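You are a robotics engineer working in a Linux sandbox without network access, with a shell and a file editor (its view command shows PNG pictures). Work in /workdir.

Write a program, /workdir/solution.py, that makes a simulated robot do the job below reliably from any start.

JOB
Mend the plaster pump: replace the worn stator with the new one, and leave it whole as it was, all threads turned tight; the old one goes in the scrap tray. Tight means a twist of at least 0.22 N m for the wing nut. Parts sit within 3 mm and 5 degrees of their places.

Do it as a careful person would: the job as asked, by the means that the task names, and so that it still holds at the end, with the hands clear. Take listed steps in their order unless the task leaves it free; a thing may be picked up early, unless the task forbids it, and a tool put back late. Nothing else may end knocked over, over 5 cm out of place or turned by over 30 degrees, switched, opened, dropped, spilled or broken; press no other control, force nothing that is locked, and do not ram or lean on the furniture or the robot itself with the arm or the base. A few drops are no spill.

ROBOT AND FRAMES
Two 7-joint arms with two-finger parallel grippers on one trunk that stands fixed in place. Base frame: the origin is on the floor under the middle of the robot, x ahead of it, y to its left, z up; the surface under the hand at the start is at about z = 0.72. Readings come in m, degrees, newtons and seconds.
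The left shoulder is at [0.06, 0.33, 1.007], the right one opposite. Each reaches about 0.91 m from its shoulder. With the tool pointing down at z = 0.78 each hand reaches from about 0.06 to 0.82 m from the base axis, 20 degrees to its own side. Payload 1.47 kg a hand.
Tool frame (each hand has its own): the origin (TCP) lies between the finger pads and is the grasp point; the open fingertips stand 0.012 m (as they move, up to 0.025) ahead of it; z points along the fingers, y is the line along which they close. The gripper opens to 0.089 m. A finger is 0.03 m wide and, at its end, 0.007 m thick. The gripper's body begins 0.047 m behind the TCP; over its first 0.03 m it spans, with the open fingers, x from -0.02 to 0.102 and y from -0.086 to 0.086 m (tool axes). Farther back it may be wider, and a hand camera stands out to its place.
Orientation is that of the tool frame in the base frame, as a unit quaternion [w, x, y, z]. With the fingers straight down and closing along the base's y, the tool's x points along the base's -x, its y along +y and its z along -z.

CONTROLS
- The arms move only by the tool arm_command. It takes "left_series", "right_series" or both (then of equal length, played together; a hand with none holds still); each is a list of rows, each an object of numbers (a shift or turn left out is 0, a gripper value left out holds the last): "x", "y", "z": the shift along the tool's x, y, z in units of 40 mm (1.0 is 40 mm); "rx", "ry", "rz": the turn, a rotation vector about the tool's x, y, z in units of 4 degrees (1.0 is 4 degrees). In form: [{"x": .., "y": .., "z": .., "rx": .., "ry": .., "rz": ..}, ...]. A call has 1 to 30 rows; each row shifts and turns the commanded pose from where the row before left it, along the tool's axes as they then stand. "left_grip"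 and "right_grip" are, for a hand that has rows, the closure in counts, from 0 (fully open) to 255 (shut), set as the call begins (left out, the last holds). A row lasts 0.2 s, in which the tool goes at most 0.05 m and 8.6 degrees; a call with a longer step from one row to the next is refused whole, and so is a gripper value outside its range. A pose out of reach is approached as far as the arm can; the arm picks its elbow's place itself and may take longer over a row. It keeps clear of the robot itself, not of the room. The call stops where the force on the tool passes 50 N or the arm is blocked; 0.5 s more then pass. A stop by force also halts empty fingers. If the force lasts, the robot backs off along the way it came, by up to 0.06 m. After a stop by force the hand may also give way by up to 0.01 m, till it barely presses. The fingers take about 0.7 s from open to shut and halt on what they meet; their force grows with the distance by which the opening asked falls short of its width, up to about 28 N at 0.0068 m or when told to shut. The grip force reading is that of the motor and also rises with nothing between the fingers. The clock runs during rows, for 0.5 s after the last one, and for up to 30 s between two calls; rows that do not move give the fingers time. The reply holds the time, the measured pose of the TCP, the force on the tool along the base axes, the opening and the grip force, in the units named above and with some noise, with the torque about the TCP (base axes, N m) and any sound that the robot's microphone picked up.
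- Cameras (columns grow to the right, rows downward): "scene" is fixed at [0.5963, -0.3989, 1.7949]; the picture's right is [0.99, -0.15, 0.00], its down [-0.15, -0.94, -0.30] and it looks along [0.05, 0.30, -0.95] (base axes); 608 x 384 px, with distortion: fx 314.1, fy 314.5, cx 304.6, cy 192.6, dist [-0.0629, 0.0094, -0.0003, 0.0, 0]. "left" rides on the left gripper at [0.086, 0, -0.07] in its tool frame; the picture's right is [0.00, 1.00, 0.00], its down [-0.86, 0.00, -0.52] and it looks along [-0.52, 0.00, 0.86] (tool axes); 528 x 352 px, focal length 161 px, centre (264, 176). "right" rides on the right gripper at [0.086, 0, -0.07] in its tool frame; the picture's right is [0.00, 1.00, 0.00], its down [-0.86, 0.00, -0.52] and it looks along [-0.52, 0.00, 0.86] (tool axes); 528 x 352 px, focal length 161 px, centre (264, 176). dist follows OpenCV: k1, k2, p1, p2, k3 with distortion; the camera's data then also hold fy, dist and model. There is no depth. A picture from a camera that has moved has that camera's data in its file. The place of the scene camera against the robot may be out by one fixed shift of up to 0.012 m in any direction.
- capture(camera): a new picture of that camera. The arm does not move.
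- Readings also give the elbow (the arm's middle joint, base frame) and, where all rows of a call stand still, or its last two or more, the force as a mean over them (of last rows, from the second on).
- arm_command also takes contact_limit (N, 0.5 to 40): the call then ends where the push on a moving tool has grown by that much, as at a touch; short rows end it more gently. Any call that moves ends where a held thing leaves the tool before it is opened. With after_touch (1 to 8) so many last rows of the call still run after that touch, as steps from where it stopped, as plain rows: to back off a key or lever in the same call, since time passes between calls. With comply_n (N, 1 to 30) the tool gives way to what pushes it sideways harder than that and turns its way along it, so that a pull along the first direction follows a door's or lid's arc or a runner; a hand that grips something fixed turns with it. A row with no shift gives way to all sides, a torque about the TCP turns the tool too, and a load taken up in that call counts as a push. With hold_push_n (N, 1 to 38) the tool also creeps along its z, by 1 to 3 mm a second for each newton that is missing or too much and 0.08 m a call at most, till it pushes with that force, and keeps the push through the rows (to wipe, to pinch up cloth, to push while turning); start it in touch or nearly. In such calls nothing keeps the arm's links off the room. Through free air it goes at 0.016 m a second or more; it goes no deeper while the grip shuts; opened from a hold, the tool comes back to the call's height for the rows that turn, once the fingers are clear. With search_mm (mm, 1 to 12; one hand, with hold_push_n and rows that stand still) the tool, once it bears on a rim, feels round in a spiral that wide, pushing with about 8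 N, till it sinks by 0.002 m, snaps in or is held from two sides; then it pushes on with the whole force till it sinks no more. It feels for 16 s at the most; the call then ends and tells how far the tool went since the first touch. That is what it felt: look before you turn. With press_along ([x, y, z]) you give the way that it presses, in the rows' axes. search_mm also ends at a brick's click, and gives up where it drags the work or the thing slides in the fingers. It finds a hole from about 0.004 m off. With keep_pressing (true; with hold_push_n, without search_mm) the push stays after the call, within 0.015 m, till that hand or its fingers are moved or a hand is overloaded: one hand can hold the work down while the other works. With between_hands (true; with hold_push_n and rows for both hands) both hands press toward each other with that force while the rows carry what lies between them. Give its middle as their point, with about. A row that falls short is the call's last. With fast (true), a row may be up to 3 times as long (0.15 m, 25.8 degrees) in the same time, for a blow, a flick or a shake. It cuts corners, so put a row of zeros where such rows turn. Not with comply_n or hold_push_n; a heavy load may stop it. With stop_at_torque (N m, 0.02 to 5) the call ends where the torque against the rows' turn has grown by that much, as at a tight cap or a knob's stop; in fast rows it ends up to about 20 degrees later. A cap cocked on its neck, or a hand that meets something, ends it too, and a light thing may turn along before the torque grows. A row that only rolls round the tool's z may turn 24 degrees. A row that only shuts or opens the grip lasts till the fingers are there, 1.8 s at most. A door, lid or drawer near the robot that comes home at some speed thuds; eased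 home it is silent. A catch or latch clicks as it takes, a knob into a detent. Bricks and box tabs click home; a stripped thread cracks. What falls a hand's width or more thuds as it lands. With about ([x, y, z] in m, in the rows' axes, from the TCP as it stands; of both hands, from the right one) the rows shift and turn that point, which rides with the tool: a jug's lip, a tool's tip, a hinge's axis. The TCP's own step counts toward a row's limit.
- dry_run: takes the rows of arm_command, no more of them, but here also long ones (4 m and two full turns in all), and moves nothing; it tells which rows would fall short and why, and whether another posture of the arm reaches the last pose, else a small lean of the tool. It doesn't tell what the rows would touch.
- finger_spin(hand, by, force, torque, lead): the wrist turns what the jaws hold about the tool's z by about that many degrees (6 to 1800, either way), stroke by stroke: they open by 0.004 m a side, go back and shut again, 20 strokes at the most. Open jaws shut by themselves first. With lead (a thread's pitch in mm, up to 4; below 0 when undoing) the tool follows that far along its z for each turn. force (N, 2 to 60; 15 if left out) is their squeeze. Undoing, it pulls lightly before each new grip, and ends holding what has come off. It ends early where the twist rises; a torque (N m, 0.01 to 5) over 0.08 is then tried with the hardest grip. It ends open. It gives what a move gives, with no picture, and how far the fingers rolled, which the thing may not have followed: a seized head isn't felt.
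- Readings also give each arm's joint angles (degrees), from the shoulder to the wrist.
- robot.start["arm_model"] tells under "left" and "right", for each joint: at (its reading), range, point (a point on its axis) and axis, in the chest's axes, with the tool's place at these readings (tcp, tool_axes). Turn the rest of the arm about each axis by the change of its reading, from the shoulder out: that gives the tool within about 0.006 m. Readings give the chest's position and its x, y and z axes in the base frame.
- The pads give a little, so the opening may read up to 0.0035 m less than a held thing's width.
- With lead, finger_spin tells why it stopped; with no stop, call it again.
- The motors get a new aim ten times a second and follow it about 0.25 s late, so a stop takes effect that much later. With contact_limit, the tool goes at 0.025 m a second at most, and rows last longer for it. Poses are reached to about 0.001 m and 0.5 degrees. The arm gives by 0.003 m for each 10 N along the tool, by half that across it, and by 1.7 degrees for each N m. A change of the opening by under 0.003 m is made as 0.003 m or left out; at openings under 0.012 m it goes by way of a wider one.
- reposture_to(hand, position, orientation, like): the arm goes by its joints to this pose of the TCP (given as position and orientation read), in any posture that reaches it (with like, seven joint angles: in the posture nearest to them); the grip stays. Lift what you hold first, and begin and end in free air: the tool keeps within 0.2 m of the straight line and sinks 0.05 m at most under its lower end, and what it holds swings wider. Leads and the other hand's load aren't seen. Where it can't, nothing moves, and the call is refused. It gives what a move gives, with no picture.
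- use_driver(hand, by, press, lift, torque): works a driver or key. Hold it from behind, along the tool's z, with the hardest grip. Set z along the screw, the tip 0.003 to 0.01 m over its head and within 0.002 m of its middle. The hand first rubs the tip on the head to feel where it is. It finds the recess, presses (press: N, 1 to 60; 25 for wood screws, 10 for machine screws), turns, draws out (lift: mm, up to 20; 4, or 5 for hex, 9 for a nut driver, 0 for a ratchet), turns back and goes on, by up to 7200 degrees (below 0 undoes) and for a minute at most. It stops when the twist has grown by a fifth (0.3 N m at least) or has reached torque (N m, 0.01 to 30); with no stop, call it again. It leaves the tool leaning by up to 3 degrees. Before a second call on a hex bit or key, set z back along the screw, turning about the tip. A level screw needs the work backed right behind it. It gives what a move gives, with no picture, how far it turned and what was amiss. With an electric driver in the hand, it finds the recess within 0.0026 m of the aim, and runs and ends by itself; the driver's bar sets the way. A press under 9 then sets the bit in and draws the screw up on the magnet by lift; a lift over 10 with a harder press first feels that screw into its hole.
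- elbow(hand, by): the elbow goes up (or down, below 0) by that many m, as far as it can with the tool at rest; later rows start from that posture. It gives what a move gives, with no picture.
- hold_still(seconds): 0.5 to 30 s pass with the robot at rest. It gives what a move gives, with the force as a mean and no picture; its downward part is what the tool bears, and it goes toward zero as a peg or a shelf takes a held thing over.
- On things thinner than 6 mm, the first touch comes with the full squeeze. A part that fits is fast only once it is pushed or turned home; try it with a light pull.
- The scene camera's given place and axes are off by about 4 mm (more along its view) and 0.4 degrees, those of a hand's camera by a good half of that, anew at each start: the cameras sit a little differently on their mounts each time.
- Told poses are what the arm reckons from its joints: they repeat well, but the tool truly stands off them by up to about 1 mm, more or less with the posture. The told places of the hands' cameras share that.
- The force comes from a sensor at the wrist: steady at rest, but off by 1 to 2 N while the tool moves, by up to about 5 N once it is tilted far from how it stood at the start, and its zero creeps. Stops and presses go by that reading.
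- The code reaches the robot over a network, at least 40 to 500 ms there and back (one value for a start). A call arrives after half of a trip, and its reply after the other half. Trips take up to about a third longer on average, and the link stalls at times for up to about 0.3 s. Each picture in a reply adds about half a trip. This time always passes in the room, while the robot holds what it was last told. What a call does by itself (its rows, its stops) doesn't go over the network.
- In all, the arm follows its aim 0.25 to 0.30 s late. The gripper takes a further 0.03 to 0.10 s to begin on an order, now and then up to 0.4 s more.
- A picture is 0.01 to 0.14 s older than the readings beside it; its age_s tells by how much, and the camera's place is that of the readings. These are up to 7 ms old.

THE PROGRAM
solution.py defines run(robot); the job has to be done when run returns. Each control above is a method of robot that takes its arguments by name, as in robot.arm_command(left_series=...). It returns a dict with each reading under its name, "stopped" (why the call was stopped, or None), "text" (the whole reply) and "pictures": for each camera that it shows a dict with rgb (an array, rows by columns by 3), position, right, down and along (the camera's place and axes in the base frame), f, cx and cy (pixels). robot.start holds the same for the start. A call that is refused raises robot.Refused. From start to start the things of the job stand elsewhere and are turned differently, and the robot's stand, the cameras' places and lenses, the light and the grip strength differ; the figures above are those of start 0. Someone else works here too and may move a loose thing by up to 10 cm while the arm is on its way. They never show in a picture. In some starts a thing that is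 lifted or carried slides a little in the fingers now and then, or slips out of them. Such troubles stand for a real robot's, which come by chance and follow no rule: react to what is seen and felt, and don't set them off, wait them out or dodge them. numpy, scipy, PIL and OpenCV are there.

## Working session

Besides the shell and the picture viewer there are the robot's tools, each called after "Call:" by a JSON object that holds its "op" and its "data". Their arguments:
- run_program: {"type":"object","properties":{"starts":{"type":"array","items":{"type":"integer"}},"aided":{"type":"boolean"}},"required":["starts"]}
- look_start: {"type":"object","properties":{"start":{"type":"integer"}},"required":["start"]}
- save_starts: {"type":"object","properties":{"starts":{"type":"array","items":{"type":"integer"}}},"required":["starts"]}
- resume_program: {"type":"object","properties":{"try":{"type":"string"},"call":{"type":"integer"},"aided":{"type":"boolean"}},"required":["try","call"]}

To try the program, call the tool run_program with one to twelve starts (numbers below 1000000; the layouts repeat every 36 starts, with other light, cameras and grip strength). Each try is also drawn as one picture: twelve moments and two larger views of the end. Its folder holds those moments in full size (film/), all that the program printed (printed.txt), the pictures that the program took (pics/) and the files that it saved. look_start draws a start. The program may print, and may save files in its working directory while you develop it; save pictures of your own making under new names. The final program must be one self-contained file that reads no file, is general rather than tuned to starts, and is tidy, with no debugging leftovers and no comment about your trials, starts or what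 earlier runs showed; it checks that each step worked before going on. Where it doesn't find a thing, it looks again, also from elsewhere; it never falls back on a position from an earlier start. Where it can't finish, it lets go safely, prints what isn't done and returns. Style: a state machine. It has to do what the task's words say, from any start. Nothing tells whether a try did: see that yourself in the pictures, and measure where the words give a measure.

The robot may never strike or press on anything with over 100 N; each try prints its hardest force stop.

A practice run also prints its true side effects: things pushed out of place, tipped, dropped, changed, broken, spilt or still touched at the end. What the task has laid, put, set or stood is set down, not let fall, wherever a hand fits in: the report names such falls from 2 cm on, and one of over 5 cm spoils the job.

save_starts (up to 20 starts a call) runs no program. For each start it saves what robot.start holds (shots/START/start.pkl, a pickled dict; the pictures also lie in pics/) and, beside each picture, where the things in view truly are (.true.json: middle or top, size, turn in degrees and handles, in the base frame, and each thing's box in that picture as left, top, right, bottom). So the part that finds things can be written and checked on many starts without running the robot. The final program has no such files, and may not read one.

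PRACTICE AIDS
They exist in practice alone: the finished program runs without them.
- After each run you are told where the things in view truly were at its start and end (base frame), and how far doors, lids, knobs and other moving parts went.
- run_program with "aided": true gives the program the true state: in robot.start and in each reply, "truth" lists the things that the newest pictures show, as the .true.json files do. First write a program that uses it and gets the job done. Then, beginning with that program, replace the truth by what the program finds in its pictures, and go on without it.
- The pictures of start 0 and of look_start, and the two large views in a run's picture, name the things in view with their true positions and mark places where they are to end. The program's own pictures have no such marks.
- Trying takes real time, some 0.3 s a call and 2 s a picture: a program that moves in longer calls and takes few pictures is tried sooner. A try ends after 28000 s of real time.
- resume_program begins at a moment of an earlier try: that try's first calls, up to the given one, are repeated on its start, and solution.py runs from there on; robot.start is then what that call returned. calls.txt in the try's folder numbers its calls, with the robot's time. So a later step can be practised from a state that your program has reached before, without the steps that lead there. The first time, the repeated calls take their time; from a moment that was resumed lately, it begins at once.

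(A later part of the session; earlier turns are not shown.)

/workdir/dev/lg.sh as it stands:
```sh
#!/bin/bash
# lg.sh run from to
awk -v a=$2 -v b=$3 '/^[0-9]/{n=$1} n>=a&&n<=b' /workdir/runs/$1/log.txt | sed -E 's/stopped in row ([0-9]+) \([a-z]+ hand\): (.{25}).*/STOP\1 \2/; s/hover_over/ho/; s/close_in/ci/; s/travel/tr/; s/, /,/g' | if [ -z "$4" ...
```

View /workdir/runs/028_start136/film.png

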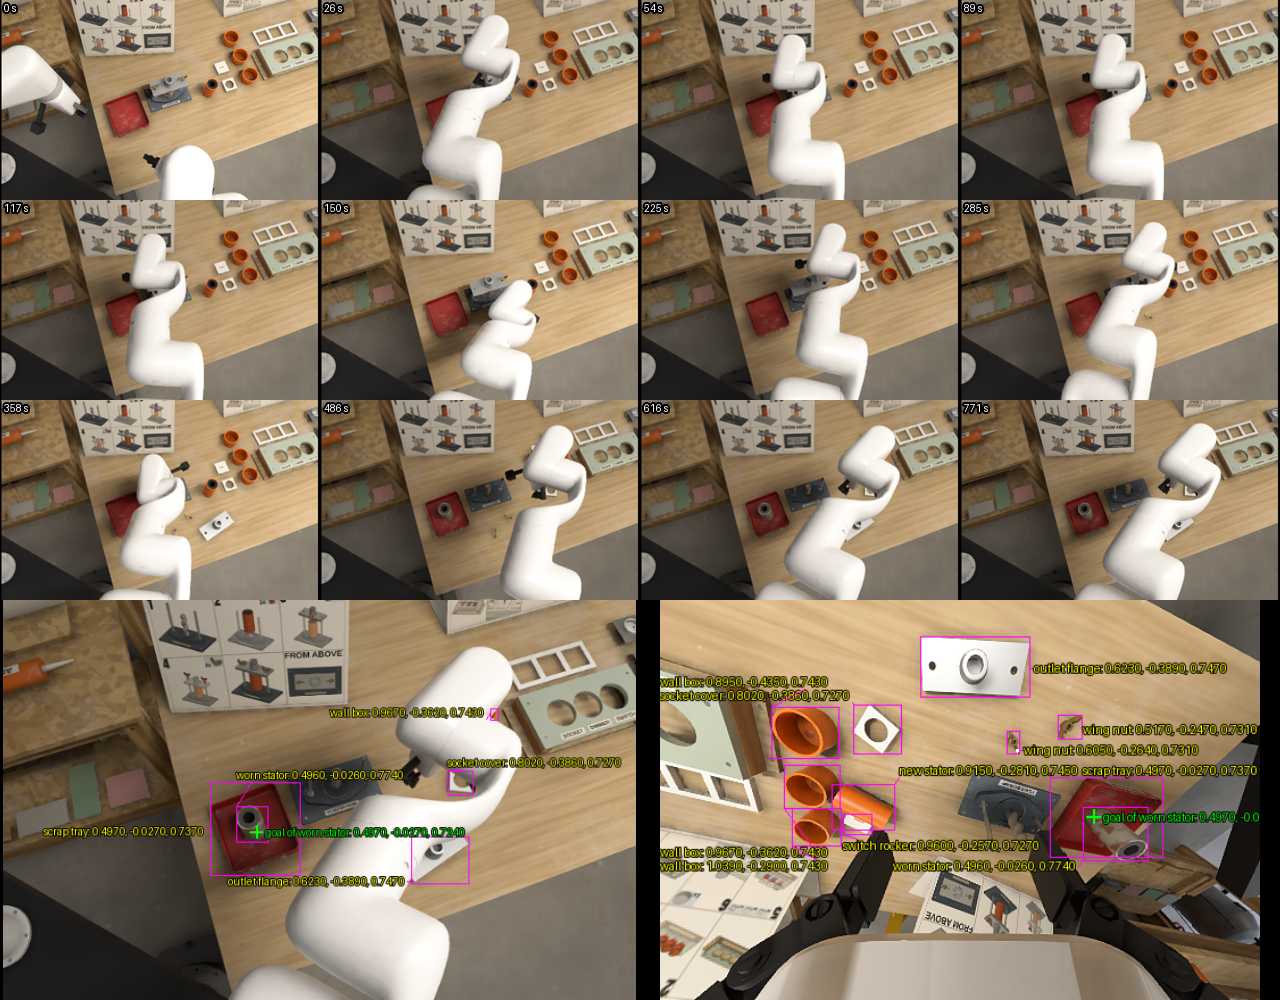

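```bash
cd /workdir; dev/lg.sh 028_start136 128 180 | grep -v 'scan/roll\|pause\|scan/look' | cut -c1-190; echo; dev/lg.sh 028_start143 155 245 | grep -v 'scan/roll\|pause\|scan/look' | cut -c1-190
```

```text
128 t374 scrap_stator/put_down/align r1 [0.4961,-0.0244,0.8389] h60.1 l15 F [0.0,0.4,-4.4] T-0.01 o0.0485   
      # {'worn ': [([0.496,-0.025,0.804],45.0,0)]}
129 t379 scrap_stator/put_down/feel r28 [0.496,-0.0249,0.8091] h60.0 l15 F [0.2,0.4,-2.7] T-0.02 o0.0485  STOP17 the force on the tool cha
      # {'worn ': [([0.496,-0.026,0.774],45.0,0)]}
131 t382 scrap_stator/put_down/let_go/back_off r3 [0.4878,-0.0382,0.8664] h59.9 l15 F [-0.3,0.6,-0.2] T-0.03 o0.0732   
132 scrap_stator/look PIC
133 t387 fit_stator/fit/pick/ci/tr r12 [0.7358,-0.2974,0.8649] h-0.1 l15 F [-0.4,0.2,0.1] T-0.02 o0.0732   
134 fit_stator/fit/pick/ci/look PIC
135 t389 fit_stator/fit/pick/ci/align r1 [0.7346,-0.2981,0.8635] h-0.1 l15 F [0.0,0.5,0.7] T-0.04 o0.0732   
136 t390 fit_stator/fit/pick/ci/align r1 [0.7356,-0.2973,0.862] h-0.2 l15 F [-0.1,0.1,0.6] T-0.01 o0.0732   
138 t395 fit_stator/fit/pick/ci r12 [0.7508,-0.2973,0.8046] h-0.2 l15 F [-0.6,0.4,0.0] T-0.02 o0.0732   
140 t399 fit_stator/fit/pick/feel r7 [0.7508,-0.2975,0.8347] h-0.2 l15 F [-0.3,0.0,-3.8] T-0.01 o0.0499   
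      # {'new s': [([0.751,-0.298,0.8],27.0,0)]}
142 fit_stator/fit/over_seat/measure_load/look PIC
143 t403 fit_stator/fit/over_seat/tr r17 [0.7504,-0.2965,0.9679] h-0.0 l15 F [-0.1,0.5,-0.1] T-0.03 o0.0000  STOP6 the held thing left the t
      # {'new s': [([0.873,-0.296,0.748],-157.0,94)]}
!!! fit_stator: the part slipped out of the fingers
      # {'new s': [([0.915,-0.281,0.745],-153.0,90)]}
145 t406 recover/back_off r1 [0.7496,-0.2972,0.97] h-0.0 l15 F [-0.1,-0.1,0.1] T0.00 o0.0240   
146 t411 look_for_part/find/scan/tr r21 [0.6897,-0.2995,0.9705] h-117.3 l0 F [-0.3,-0.1,0.0] T-0.01 o0.0240   
153 t436 look_for_part/find/look_closer/scan/tr r5 [0.6896,-0.3274,0.9698] h120.2 l0 F [-0.3,0.3,0.3] T-0.01 o0.0888   
!!! stand_up: the new stator lies where the hand cannot get at it
160 t460 recover/back_off r1 [0.6901,-0.3279,0.9698] h-119.9 l0 F [-0.5,0.3,0.6] T-0.02 o0.0888   
161 t462 look_for_part/find/scan/tr r5 [0.6889,-0.2939,0.9698] h-116.7 l0 F [-0.5,0.2,0.2] T-0.01 o0.0888   
!!! stand_up: the new stator lies where the hand cannot get at it
168 t484 recover/back_off r1 [0.6889,-0.2939,0.9704] h123.3 l0 F [-0.4,0.2,0.6] T-0.03 o0.0888   
169 t486 look_for_part/find/scan/tr r5 [0.6889,-0.2939,0.9704] h123.3 l0 F [-0.5,0.2,0.5] T-0.02 o0.0888   
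176 t513 stand_up/pick/ci/tr r19 [0.8497,-0.2533,0.8221] h-65.0 l41 F [0.2,-0.4,0.6] T0.02 o0.0888   
177 stand_up/pick/ci/look PIC
!!! stand_up: the new stator is not where it was
178 t515 recover/back_off r3 [0.826,-0.2423,0.8518] h-65.0 l41 F [0.3,-0.5,0.4] T0.01 o0.0888   
179 t520 look_for_part/find/scan/tr r18 [0.6889,-0.2976,0.9698] h-116.9 l0 F [-0.5,0.4,0.5] T-0.01 o0.0888   

155 t462 scrap_stator/pick/ci/tr r12 [0.6446,-0.1334,0.889] h-29.6 l15 F [-0.4,-0.4,0.6] T0.02 o0.0868   
156 t463 scrap_stator/pick/ci/tr/align r1 [0.6445,-0.1333,0.8889] h-29.6 l15 F [-0.4,-0.4,0.8] T0.01 o0.0868   
157 t464 scrap_stator/pick/ci/tr/align r1 [0.6458,-0.133,0.8889] h-30.1 l15 F [-0.1,-0.5,0.5] T0.02 o0.0868   
159 t468 scrap_stator/pick/ci r13 [0.6597,-0.1408,0.8307] h-30.1 l15 F [-0.7,0.3,0.8] T0.00 o0.0749   
161 t472 scrap_stator/pick/feel r7 [0.6597,-0.1416,0.861] h-30.1 l15 F [-0.4,-0.6,-3.6] T0.02 o0.0482   
      # {'worn ': [([0.658,-0.141,0.826],-45.0,0)]}
!!! inject worn stator 12 24
163 t482 scrap_stator/tr r24 [0.5258,-0.0794,0.9988] h29.8 l15 F [0.5,-0.5,0.2] T0.02 o0.0000  INJECTED DROP 
      # {'worn ': [([0.417,-0.069,0.748],-48.0,90)],'worm ': [([0.406,-0.027,0.724],-42.0,None)]}
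!!! scrap_stator: the part slipped out of the fingers
165 t484 recover/back_off r1 [0.5258,-0.0794,0.9988] h29.8 l15 F [0.3,-0.5,0.3] T0.01 o0.0241   
166 t489 look_for_part/find/scan/tr r21 [0.5247,-0.0796,0.9698] h148.2 l0 F [-0.2,-0.6,0.8] T-0.01 o0.0241   
173 t518 look_for_part/find/look_closer/scan/tr r8 [0.3808,-0.1014,0.9695] h-84.7 l0 F [0.1,-0.3,0.6] T-0.01 o0.0889   
!!! inject shift worn stator 0.051
180 t546 scrap_stator/pick/ci/tr r22 [0.3913,-0.0358,0.8083] h41.2 l0 F [-0.1,-0.2,0.4] T-0.02 o0.0889   
181 scrap_stator/pick/ci/look PIC
!!! scrap_stator: the worn stator is not where it was
182 t548 recover/back_off r3 [0.3905,-0.0367,0.8482] h41.3 l0 F [0.1,-0.5,0.4] T-0.02 o0.0889   
183 t553 look_for_part/find/scan/tr r21 [0.4115,-0.0183,0.9694] h-78.4 l0 F [0.0,-0.3,0.3] T-0.01 o0.0889   
190 t591 scrap_stator/pick/ci/tr r23 [0.3963,-0.0865,0.8089] h41.0 l0 F [0.4,-0.1,0.8] T-0.01 o0.0889   
191 scrap_stator/pick/ci/look PIC
192 t592 scrap_stator/pick/ci/align r1 [0.3972,-0.0872,0.8089] h41.1 l0 F [-0.3,-0.5,0.3] T-0.01 o0.0889   
193 t594 scrap_stator/pick/ci/align r1 [0.3973,-0.0869,0.809] h41.7 l0 F [0.2,-0.2,0.1] T-0.01 o0.0889   
195 t598 scrap_stator/pick/ci r12 [0.3969,-0.0866,0.7729] h41.7 l0 F [-1.0,-0.4,2.5] T-0.04 o0.0742  STOP9 the force on the tool cha
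      # {'worn ': [([0.417,-0.069,0.749],-48.0,90)]}
196 t599 scrap_stator/pick/ci/back_off r1 [0.397,-0.087,0.7747] h41.6 l0 F [0.0,-0.4,0.4] T-0.01 o0.0742   
      # {'worm ': [([0.406,-0.027,0.724],-41.0,None)]}
      # {'worn ': [([0.416,-0.067,0.748],-49.0,90)],'worm ': [([0.405,-0.025,0.724],-42.0,None)]}
198 t601 scrap_stator/pick/ci r6 [0.3976,-0.0866,0.7757] h41.6 l0 F [-0.6,-0.5,2.1] T-0.02 o0.0587  STOP2 the force on the tool cha
199 t602 scrap_stator/pick/ci/back_off r1 [0.397,-0.088,0.7771] h41.6 l0 F [0.2,-0.4,0.4] T-0.01 o0.0587   
!!! scrap_stator: the worn stator was not reached: the fingers met something
200 t604 recover/back_off r3 [0.3977,-0.0876,0.8173] h41.6 l0 F [-0.1,-0.3,0.2] T-0.01 o0.0587   
201 t609 look_for_part/find/scan/tr r22 [0.4189,-0.0694,0.9698] h156.5 l0 F [-0.2,-0.6,0.9] T-0.02 o0.0587   
208 t639 scrap_stator/pick/ci/tr r23 [0.4436,-0.0434,0.8084] h41.3 l0 F [0.0,0.2,1.2] T-0.03 o0.0889   
209 scrap_stator/pick/ci/look PIC
210 t640 scrap_stator/pick/ci/align r1 [0.4432,-0.0436,0.8082] h41.3 l0 F [0.1,-0.2,0.5] T-0.02 o0.0889   
211 t641 scrap_stator/pick/ci/align r1 [0.4441,-0.0446,0.8081] h41.3 l0 F [-0.1,-0.3,0.5] T-0.02 o0.0889   
213 t646 scrap_stator/pick/ci r13 [0.4437,-0.044,0.7489] h41.3 l0 F [0.0,-0.2,0.7] T-0.02 o0.0742   
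      # {'worn ': [([0.416,-0.067,0.749],-49.0,90)]}
      # {'worn ': [([0.416,-0.066,0.748],-49.0,90)],'worm ': [([0.404,-0.012,0.724],-49.0,None)]}
215 t654 scrap_stator/pick/feel r7 [0.4435,-0.0446,0.7769] h41.2 l0 F [0.0,0.0,-5.8] T-0.02 o0.0508   
      # {'worn ': [([0.415,-0.066,0.775],-49.0,90)],'worm ': [([0.404,-0.013,0.752],-49.0,None)]}
      # {'worn ': [([0.416,-0.066,0.775],-49.0,90)],'worm ': [([0.404,-0.012,0.752],-49.0,None)]}
217 t660 scrap_stator/tr r17 [0.4388,-0.038,0.8488] h-29.7 l5 F [-0.3,0.0,-4.9] T-0.01 o0.0508   
      # {'worn ': [([0.408,-0.02,0.847],-120.0,90)],'worm ': [([0.455,0.006,0.819],-120.0,None)]}
218 scrap_stator/look PIC
      # {'worn ': [([0.408,-0.02,0.846],-120.0,90)],'worm ': [([0.454,0.006,0.818],-120.0,None)]}
219 t663 scrap_stator/tr r10 [0.532,0.1022,0.877] h-75.0 l5 F [0.4,0.0,-5.0] T-0.03 o0.0508   
      # {'worn ': [([0.523,0.136,0.875],-169.0,89)],'worm ': [([0.574,0.121,0.847],-165.0,None)]}
220 t665 scrap_stator/tr r6 [0.5321,0.103,0.8475] h-74.8 l5 F [-1.2,-0.8,-4.4] T0.01 o0.0508   
      # {'worn ': [([0.523,0.137,0.846],-168.0,89)],'worm ': [([0.574,0.122,0.818],-165.0,None)]}
221 scrap_stator/look PIC
      # {'worn ': [([0.523,0.137,0.845],-169.0,89)]}
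222 t672 scrap_stator/tr r26 [0.5829,0.0565,1.0464] h-19.1 l2 F [0.1,-0.4,-4.9] T-0.02 o0.0508   ['right hand out of reach,approached as far as the arm can: row 19 (row 19: the arm is stretc
      # {'worn ': [([0.55,0.069,1.045],-111.0,90)],'worm ': [([0.591,0.105,1.019],-109.0,None)]}
!!! scrap_stator: the arm does not get there
223 t673 unwind/stow/feel r1 [0.5829,0.0562,1.0464] h-19.1 l2 F [0.1,-0.4,-5.3] T-0.02 o0.0508   
      # {'worn ': [([0.55,0.069,1.045],-110.0,90)],'worm ': [([0.591,0.104,1.019],-109.0,None)]}
224 t682 unwind/stow r21 [0.4214,-0.0634,1.0802] h-19.2 l2 F [-0.1,0.1,-5.2] T-0.02 o0.0508   
      # {'worn ': [([0.388,-0.051,1.079],-110.0,90)],'worm ': [([0.429,-0.015,1.053],-109.0,None)]}
225 t684 unwind/stow/home r0 [0.2996,-0.3605,1.1983] h-7.3 l0 F [0.4,-0.1,-5.2] T-0.02 o0.0508   
      # {'worn ': [([0.264,-0.354,1.197],-99.0,89)]}
226 t685 recover/feel r1 [0.3002,-0.36,1.1982] h-7.2 l0 F [0.2,-0.3,-5.5] T-0.02 o0.0508   
      # {'worn ': [([0.265,-0.354,1.197],-99.0,90)]}
227 t692 recover/park/put_down/tr r25 [0.4794,-0.0325,0.7896] h90.0 l4 F [0.2,-0.1,-4.4] T-0.01 o0.0508   
      # {'worn ': [([0.477,-0.068,0.788],-2.0,90)],'worm ': [([0.431,-0.04,0.761],0.0,None)]}
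228 recover/park/put_down/measure_load/look PIC
      # {'worn ': [([0.477,-0.067,0.788],-2.0,90)],'worm ': [([0.43,-0.04,0.761],0.0,None)]}
229 t693 recover/park/put_down/align r1 [0.4804,-0.0326,0.7751] h90.1 l4 F [0.1,0.1,-4.8] T-0.02 o0.0508   
      # {'worn ': [([0.478,-0.067,0.773],-2.0,90)],'worm ': [([0.432,-0.04,0.746],0.0,None)]}
230 t694 recover/park/put_down/align r1 [0.4841,-0.0365,0.7746] h90.1 l5 F [-0.1,-0.1,-5.4] T-0.02 o0.0508   
      # {'worn ': [([0.482,-0.072,0.773],-1.0,90)],'worm ': [([0.436,-0.045,0.746],0.0,None)]}
231 t698 recover/park/put_down/feel r28 [0.4836,-0.0359,0.7496] h90.2 l3 F [-0.6,-0.3,-2.1] T-0.04 o0.0508  STOP15 the force on the tool cha
      # {'worn ': [([0.481,-0.071,0.749],0.0,90)],'worm ': [([0.434,-0.044,0.725],0.0,None)]}
      # {'worn ': [([0.482,-0.071,0.748],0.0,90)],'worm ': [([0.434,-0.044,0.724],0.0,None)]}
233 t701 recover/park/put_down/let_go/back_off r3 [0.4788,-0.0367,0.8114] h90.1 l4 F [-0.2,-0.4,0.4] T-0.02 o0.0745   
234 t703 scrap_stator/pick/ci/tr r7 [0.4832,-0.07,0.8066] h90.2 l0 F [-0.3,0.2,0.7] T-0.01 o0.0745   
235 scrap_stator/pick/ci/look PIC
236 t704 scrap_stator/pick/ci/align r1 [0.4837,-0.0712,0.8067] h90.1 l0 F [0.0,0.0,0.7] T-0.02 o0.0745   
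237 t706 scrap_stator/pick/ci/align r1 [0.4832,-0.0717,0.8054] h90.2 l0 F [0.3,-0.3,0.7] T-0.01 o0.0745   
239 t710 scrap_stator/pick/ci r12 [0.4833,-0.0719,0.7451] h90.2 l0 F [0.2,-0.4,0.5] T-0.02 o0.0745   
      # {'worn ': [([0.481,-0.07,0.748],0.0,90)]}
241 t714 scrap_stator/pick/feel r7 [0.4829,-0.0722,0.7746] h90.2 l0 F [0.2,-0.1,-5.5] T-0.02 o0.0508   
      # {'worn ': [([0.48,-0.071,0.776],1.0,90)],'worm ': [([0.432,-0.045,0.751],0.0,None)]}
      # {'worn ': [([0.481,-0.071,0.776],1.0,90)],'worm ': [([0.433,-0.044,0.751],0.0,None)]}
243 t720 scrap_stator/tr r28 [0.5896,0.0552,1.0492] h22.1 l0 F [0.6,-0.2,-5.1] T-0.02 o0.0508   ['right hand out of reach,approached as far as the arm can: row 22 (row 22: the arm is stretch
      # {'worn ': [([0.589,0.057,1.05],-67.0,90)],'worm ': [([0.596,0.111,1.026],-68.0,None)]}
!!! scrap_stator: the arm does not get there
244 t722 unwind/stow/feel r1 [0.5902,0.0546,1.0498] h22.1 l0 F [0.4,-0.3,-5.0] T-0.02 o0.0508   
      # {'worn ': [([0.59,0.056,1.051],-67.0,90)],'worm ': [([0.597,0.11,1.026],-68.0,None)]}
245 t730 unwind/stow r21 [0.424,-0.0656,1.0803] h22.0 l0 F [0.1,0.0,-5.2] T-0.03 o0.0508   
      # {'worn ': [([0.423,-0.064,1.081],-68.0,90)],'worm ': [([0.43,-0.01,1.057],-68.0,None)]}
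```

```bash
cd /workdir && wc -l src/* && cat src/i_job.py
```

```text
  128 src/a_base.py
  129 src/b_view.py
  253 src/c_shape.py
  254 src/d_find.py
  241 src/e_arm.py
   54 src/f_room.py
  167 src/g_parts.py
  361 src/h_site.py
  330 src/i_job.py
 1917 total
# ---------------------------------------------------------------- the job

class Job:
    """The state machine: each state does one step, checks it and returns the next state."""

    SNUG, TIGHT = 0.12, 0.34        # N m
    MOST_TROUBLES, MOST_STEPS = 24, 240

    def __init__(self, robot):
        self.robot = robot
        self.arms = {hand: Arm(robot, hand) for hand in ('left', 'right')}
        self.arm = self.site = None
        self.views = [View(picture, None if camera == 'scene' else FULL_OPENING)
                      for camera, picture in robot.start['pictures'].items()]

    def run(self):
        state, troubles = self.find_pump, 0
        for _ in range(self.MOST_STEPS):
            try:
                state = state()
                if not state:
                    return
            except (Trouble, self.robot.Refused) as trouble:
                print(f'{state.__name__}: {trouble}')
                troubles += 1
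                if isinstance(trouble, Impasse) or troubles > self.MOST_TROUBLES:
                    break
                if not self.site or not self.site.bench:
                    state = self.find_pump
                else:
                    state = self.unwind if isinstance(trouble, OutOfReach) else self.recover
        with contextlib.suppress(Trouble, self.robot.Refused):
            self.give_up()

    # -- getting to know the place

    def overview(self, arm, point):
        """Three views all round from high over a point."""
        arm.home(at_height(arm.within(point, 0.28, 0.56), 1.07))
        views = [arm.look()]
        for degrees in (-120, 240):
            arm.roll(degrees)
            views.append(arm.look())
        return views

    def find_pump(self):
        for guess in pump_candidates(self.views):
            arm, idle = (self.arms[hand] for hand in ('left', 'right')[::1 if guess.p[1] > 0 else -1])
            idle.stow()
            views = self.overview(arm, guess.p)
            pump = fit_pump(views, guess, arm.mount)
            if pump:
                self.arm, self.views, self.site = arm, views, Site(arm, pump)
                return self.survey
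            arm.mount[:] = 0
        for arm in self.arms.values():
            arm.stow()
        self.views = [View(self.robot.capture(camera='scene')['pictures']['scene'])]
        for arm in self.arms.values():
            self.views += self.overview(arm, np.array([0.55, 0.3 * arm.side, BENCH]))
            arm.stow()
        raise Trouble('the pump was not found')

    def survey(self):
        """Close views of the pump: its exact pose, its wings, and what stands round it."""
        arm, rough = self.arm, self.site.pump
        arm.move(tool_pose(at_height(rough.p, 0.955), arm.azimuth(rough.p) + 120))
        close = [arm.look()]
        for _ in range(2):
            arm.roll(-120)
            close.append(arm.look())
        views = self.views + close
        pump = refine(PUMP, rough, views, mount=arm.mount, reaches=(4, 3, 2.5, 2, 1.5, 1.5))[0]
        site = self.site = Site(arm, pump)
        for nut in site.nuts:
            site.read_wings(nut, close)
        site.tray = find_tray([view.mask(site.prisms()) for view in views], pump.p, 0.35)
        spots = NEW_STATOR.spots(views, [], NEW_STATOR.grid(pump.p, 0.35), BENCH, site.prisms())
        fits = [fit for _, spot in spots for fit in NEW_STATOR.fits(views, spot, NEW_STATOR.rests[:1], site.prisms())]
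        loose = [prism for nut in site.nuts for prism in NUT.placed(nut.pose)]
        if fits:
            site.new.pose = Pose.upright(max(fits, key=lambda fit: fit[0])[1](STATOR.middle), BENCH)
            site.new.place = 'bench'
            loose += STATOR.placed(site.new.pose)
        site.bench = Bench(views, pump.p, site.prisms(), loose)
        return self.choose

    def choose(self):
        """The next step, from where the parts are."""
        site = self.site
        if self.arm.contorted:
            with contextlib.suppress(Trouble, self.robot.Refused):
                self.arm.stow()
        if not site.tray:
            return self.locate_tray
        if site.at('astray'):
            return self.look_for_part
        if site.at('fallen'):
            return self.stand_up
        if site.worn.place == 'pump':
            if any(nut.place == 'pump' for nut in site.nuts):
                return self.unscrew_nut
            if site.flange.place == 'pump':
                return self.lift_flange
        if site.worn.place != 'tray':
            return self.scrap_stator
        if site.new.place != 'pump':
            return self.fit_stator
        if site.flange.place != 'pump':
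            return self.fit_flange
        if any(nut.place == 'pump' and not nut.down for nut in site.nuts):
            return self.run_nut_down
        if any(nut.place != 'pump' for nut in site.nuts):
            return self.start_nut
        if not all(nut.tight for nut in site.nuts):
            return self.tighten
        return self.inspect

    def locate_tray(self):
        site = self.site
        for point in site.pump([(-0.2, 0, 0), (0, -0.2, 0), (0.2, 0, 0)]):
            site.tray = find_tray([view.mask(site.prisms()) for view in site.scan(point)], point, 0.35)
            if site.tray:
                return self.choose
        raise Impasse('the scrap tray is not to be found')

    # -- taking the pump apart

    def unscrew_nut(self):
        site, arm = self.site, self.arm
        nut = next(nut for nut in site.nuts if nut.place == 'pump')
        site.close_in(nut)
        limit = nut.turned + 2 * THREAD
        while nut.turned < limit:
            site.screw(nut, 180, 8 if nut.turned < 45 else 22.5)
            if nut.turned > THREAD:
                grasp, arm.carried = arm.aim, arm.opening
                nut.hold(arm.pose)
                if not arm.tug(0.012):
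                    site.park(nut)
                    return self.choose
                nut.place = 'pump'
                arm.move(grasp, 0.002)
        raise Trouble('the nut does not come off')

    def lift_flange(self):
        self.site.pick(self.site.flange)
        self.site.park(self.site.flange)
        return self.choose

    def scrap_stator(self):
        site, arm, worn = self.site, self.arm, self.site.worn
        site.pick(worn)
        rest = site.rest_for(worn)[1]
        for _ in range(3):
            spots = [site.tray((x, y, 0)) for x in (-0.018, 0, 0.018) for y in (-0.018, 0, 0.018)]
            poses = [Pose.upright(spot, TRAY_FLOOR, yaw) * rest for spot in spots for yaw in range(0, 360, 15)]
            merit = site.rate([pose * worn.in_hand.inverse() for pose in poses], arm.opening, worn)[1]
            pose = poses[np.argmax(merit - [0.3 * apart(pose(STATOR.middle), site.tray.p) for pose in poses])]
            site.travel(pose.lifted(0.1) * worn.in_hand.inverse(), exactly=False)
            if not site.update_tray([arm.look().mask(STATOR.placed(arm.pose * worn.in_hand))]):
                break
        site.put_down(worn, pose, 'tray')
        if worn.place != 'tray' or not WORN_STATOR.confirm([arm.look()], pose, site.prisms(worn)):
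            worn.pose = site.search(worn, site.scan(pose.p), pose.p, 0.2) or pose
            worn.place = 'tray' if site.in_tray(worn) else 'bench'
        return self.choose

    # -- putting it together

    def fit(self, part, height, push, reach_mm):
        if self.site.pick(part) and self.site.over_seat(part, height):
            self.site.push_home(part, push, reach_mm)
        else:
            self.site.park(part)
        return self.choose

    def fit_stator(self):
        return self.fit(self.site.new, 0.105, 8, 5)

    def fit_flange(self):
        return self.fit(self.site.flange, 0.035, 6, 3)

    def start_nut(self):
        """Set a nut on its rod, give it half a turn and pull to feel that the thread has it."""
        site, arm = self.site, self.arm
        nut = next(nut for nut in site.nuts if nut.place != 'pump')
        if not site.pick(nut):
            site.park(nut)
            return self.choose
        rod = at_height(nut.seat.p, ROD_TOP)
        site.travel(tool_pose(rod + UP * (nut.GRIP + 0.022), arm.azimuth(rod) + 90))
        arm.feel(-0.017, 3)
        arm.wiggle_in(6, 4)
        arm.roll(-180, -PITCH / 2, per_row=8, axis=rod)
        if not arm.tug(0.006):
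            raise Trouble('the nut did not take the thread')
        nut.turned = THREAD - 180
        site.let_go(nut, Pose.upright(rod, NUT_SEAT + PITCH * nut.turned / 360, heading_of(arm.aim)), 'pump')
        return self.choose

    def run_nut_down(self):
        """The first nut stops just over its old height, so that the flange stays level; the second where it bears."""
        site, arm = self.site, self.arm
        nut = next(nut for nut in site.nuts if nut.place == 'pump' and not nut.down)
        end = -THREAD / 2 if all(other.place == 'pump' for other in site.nuts) else 60
        site.close_in(nut)
        snags = 0
        while nut.turned > end + 5:
            if site.screw(nut, max(-180, end - nut.turned), 22.5 if nut.turned > 500 else 8, stop_at_torque=self.SNUG):
                snags += 1
                if nut.turned < THREAD / 6 or nut.turned < THREAD / 3 and snags > 2:
                    break
                if snags > 4:
                    raise Trouble('the nut runs stiffly')
        nut.down = True
        site.let_go(nut, nut.pose, 'pump')
        return self.choose

    def tighten(self):
        """Both nuts in turn, twice, since each one's pull bears on the other."""
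        site, arm = self.site, self.arm
        for nut in site.nuts + site.nuts:
            site.close_in(nut)
            zero = arm.twist
            for _ in range(0 if nut.tight else 12):
                if site.screw(nut, -50, 2, stop_at_torque=self.TIGHT - 0.06):
                    break
            for _ in range(50):
                site.screw(nut, -2 if nut.tight else -3)
                turning = arm.twist
                arm.pause()
                twist = (turning + arm.twist) / 2 - zero
                if twist > self.TIGHT:
                    break
            else:
                raise Trouble('the nut does not get tight')
            print(f'nut tightened to {twist:.2f} N m')
            nut.tight = True
            site.let_go(nut, nut.pose, 'pump')
        return self.choose

    def inspect(self):
        site = self.site
        views = site.scan(site.pump.p)
        site.check_loose(views, site.pump.p, 0.4)
        if site.at('astray'):
            return self.choose
        for part in site.nuts + [site.flange]:
            fit = part.kind.settle([part.pose], views, 0.003, site.prisms(part), (0, 1, 2, 5), trust=1.0)
            if not fit or np.linalg.norm(fit[1].p - part.seat.p) > 0.003:
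                print(f'the {part.name} was felt to be home, but the pictures do not confirm it')
        self.arm.stow()
        print('the pump is mended')
        return None

    # -- when things go wrong

    def unwind(self):
        """Rise clear of everything and take the posture that leaves the arm most room."""
        arm = self.arm
        if not arm.carried:
            arm.release()
        arm.stow()
        return self.recover

    def recover(self):
        """Get the hand free and empty."""
        site, arm = self.site, self.arm
        part = site.at('hand')
        if part and arm.slipped and arm.grips:      # caught again farther up, so it hangs lower
            arm.carried = arm.opening
            part.in_hand = arm.pose.inverse() * (arm.pose * part.in_hand).lifted(-0.02)
        rise = float(np.clip(0.97 - arm.aim.p[2], 0, 0.04))
        if part and arm.grips and not arm.feel(rise, 15, 0.005):
            site.park(part)
            return self.choose
        if part:
            part.pose, part.place, part.fell = arm.pose * part.in_hand, 'astray', True
        arm.release()
        arm.back_off(rise)
        return self.choose

    def look_for_part(self):
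        """Find a part that was dropped or moved, and see whether it can be used as it lies."""
        site = self.site
        part = site.at('astray')
        if part in site.nuts and part.turned < THREAD - 360:        # the thread still has it
            site.read_wings(part, site.scan(site.pump.p))
        else:
            site.find(part)
        opening = site.worn.place == 'pump'
        on_rod = part in site.nuts and part.stands and apart(part.pose.p, part.seat.p) < 0.004
        if on_rod and (opening or part.turned < THREAD):
            part.place = 'pump'
        elif part is site.worn:     # if it fell into the tray it is still laid in properly, where the hand has room
            lay_anew = part.fell and len(part.not_at) < 3 and site.best_grasp(part)[1] > 0.002
            part.place = 'tray' if site.in_tray(part) and not lay_anew else 'bench'
        elif part.stands and (part.shape.lowest(part.pose) < BENCH + 0.003 or not opening):
            part.place = 'bench'
        else:
            part.place = 'fallen'
        return self.choose

    def stand_up(self):
        """Stand a fallen part on the bench, or as nearly as one grasp allows; first move what is in the way."""
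        site = self.site
        part = site.at('fallen')
        part = site.in_the_way(part) or part
        site.pick(part)
        site.park(part)
        return self.choose

    def give_up(self):
        site, arm = self.site, self.arm
        if not site:
            print('not done: the pump was not found')
            return
        steps = {'worn stator in the tray': site.worn.place == 'tray', 'new stator fitted': site.new.place == 'pump',
                 'flange on': site.flange.place == 'pump', 'nuts tight': all(nut.tight for nut in site.nuts)}
        print('not done:', ', '.join(step for step, done in steps.items() if not done) or 'the last check')
        arm.carried = None
        if site.at('hand') and arm.grips:
            arm.feel(BENCH - arm.aim.p[2], step=0.005)
        arm.release()
        arm.feel(max(0.0, site.HIGH - arm.aim.p[2]), 10, 0.005)


def run(robot):
    Job(robot).run()
```

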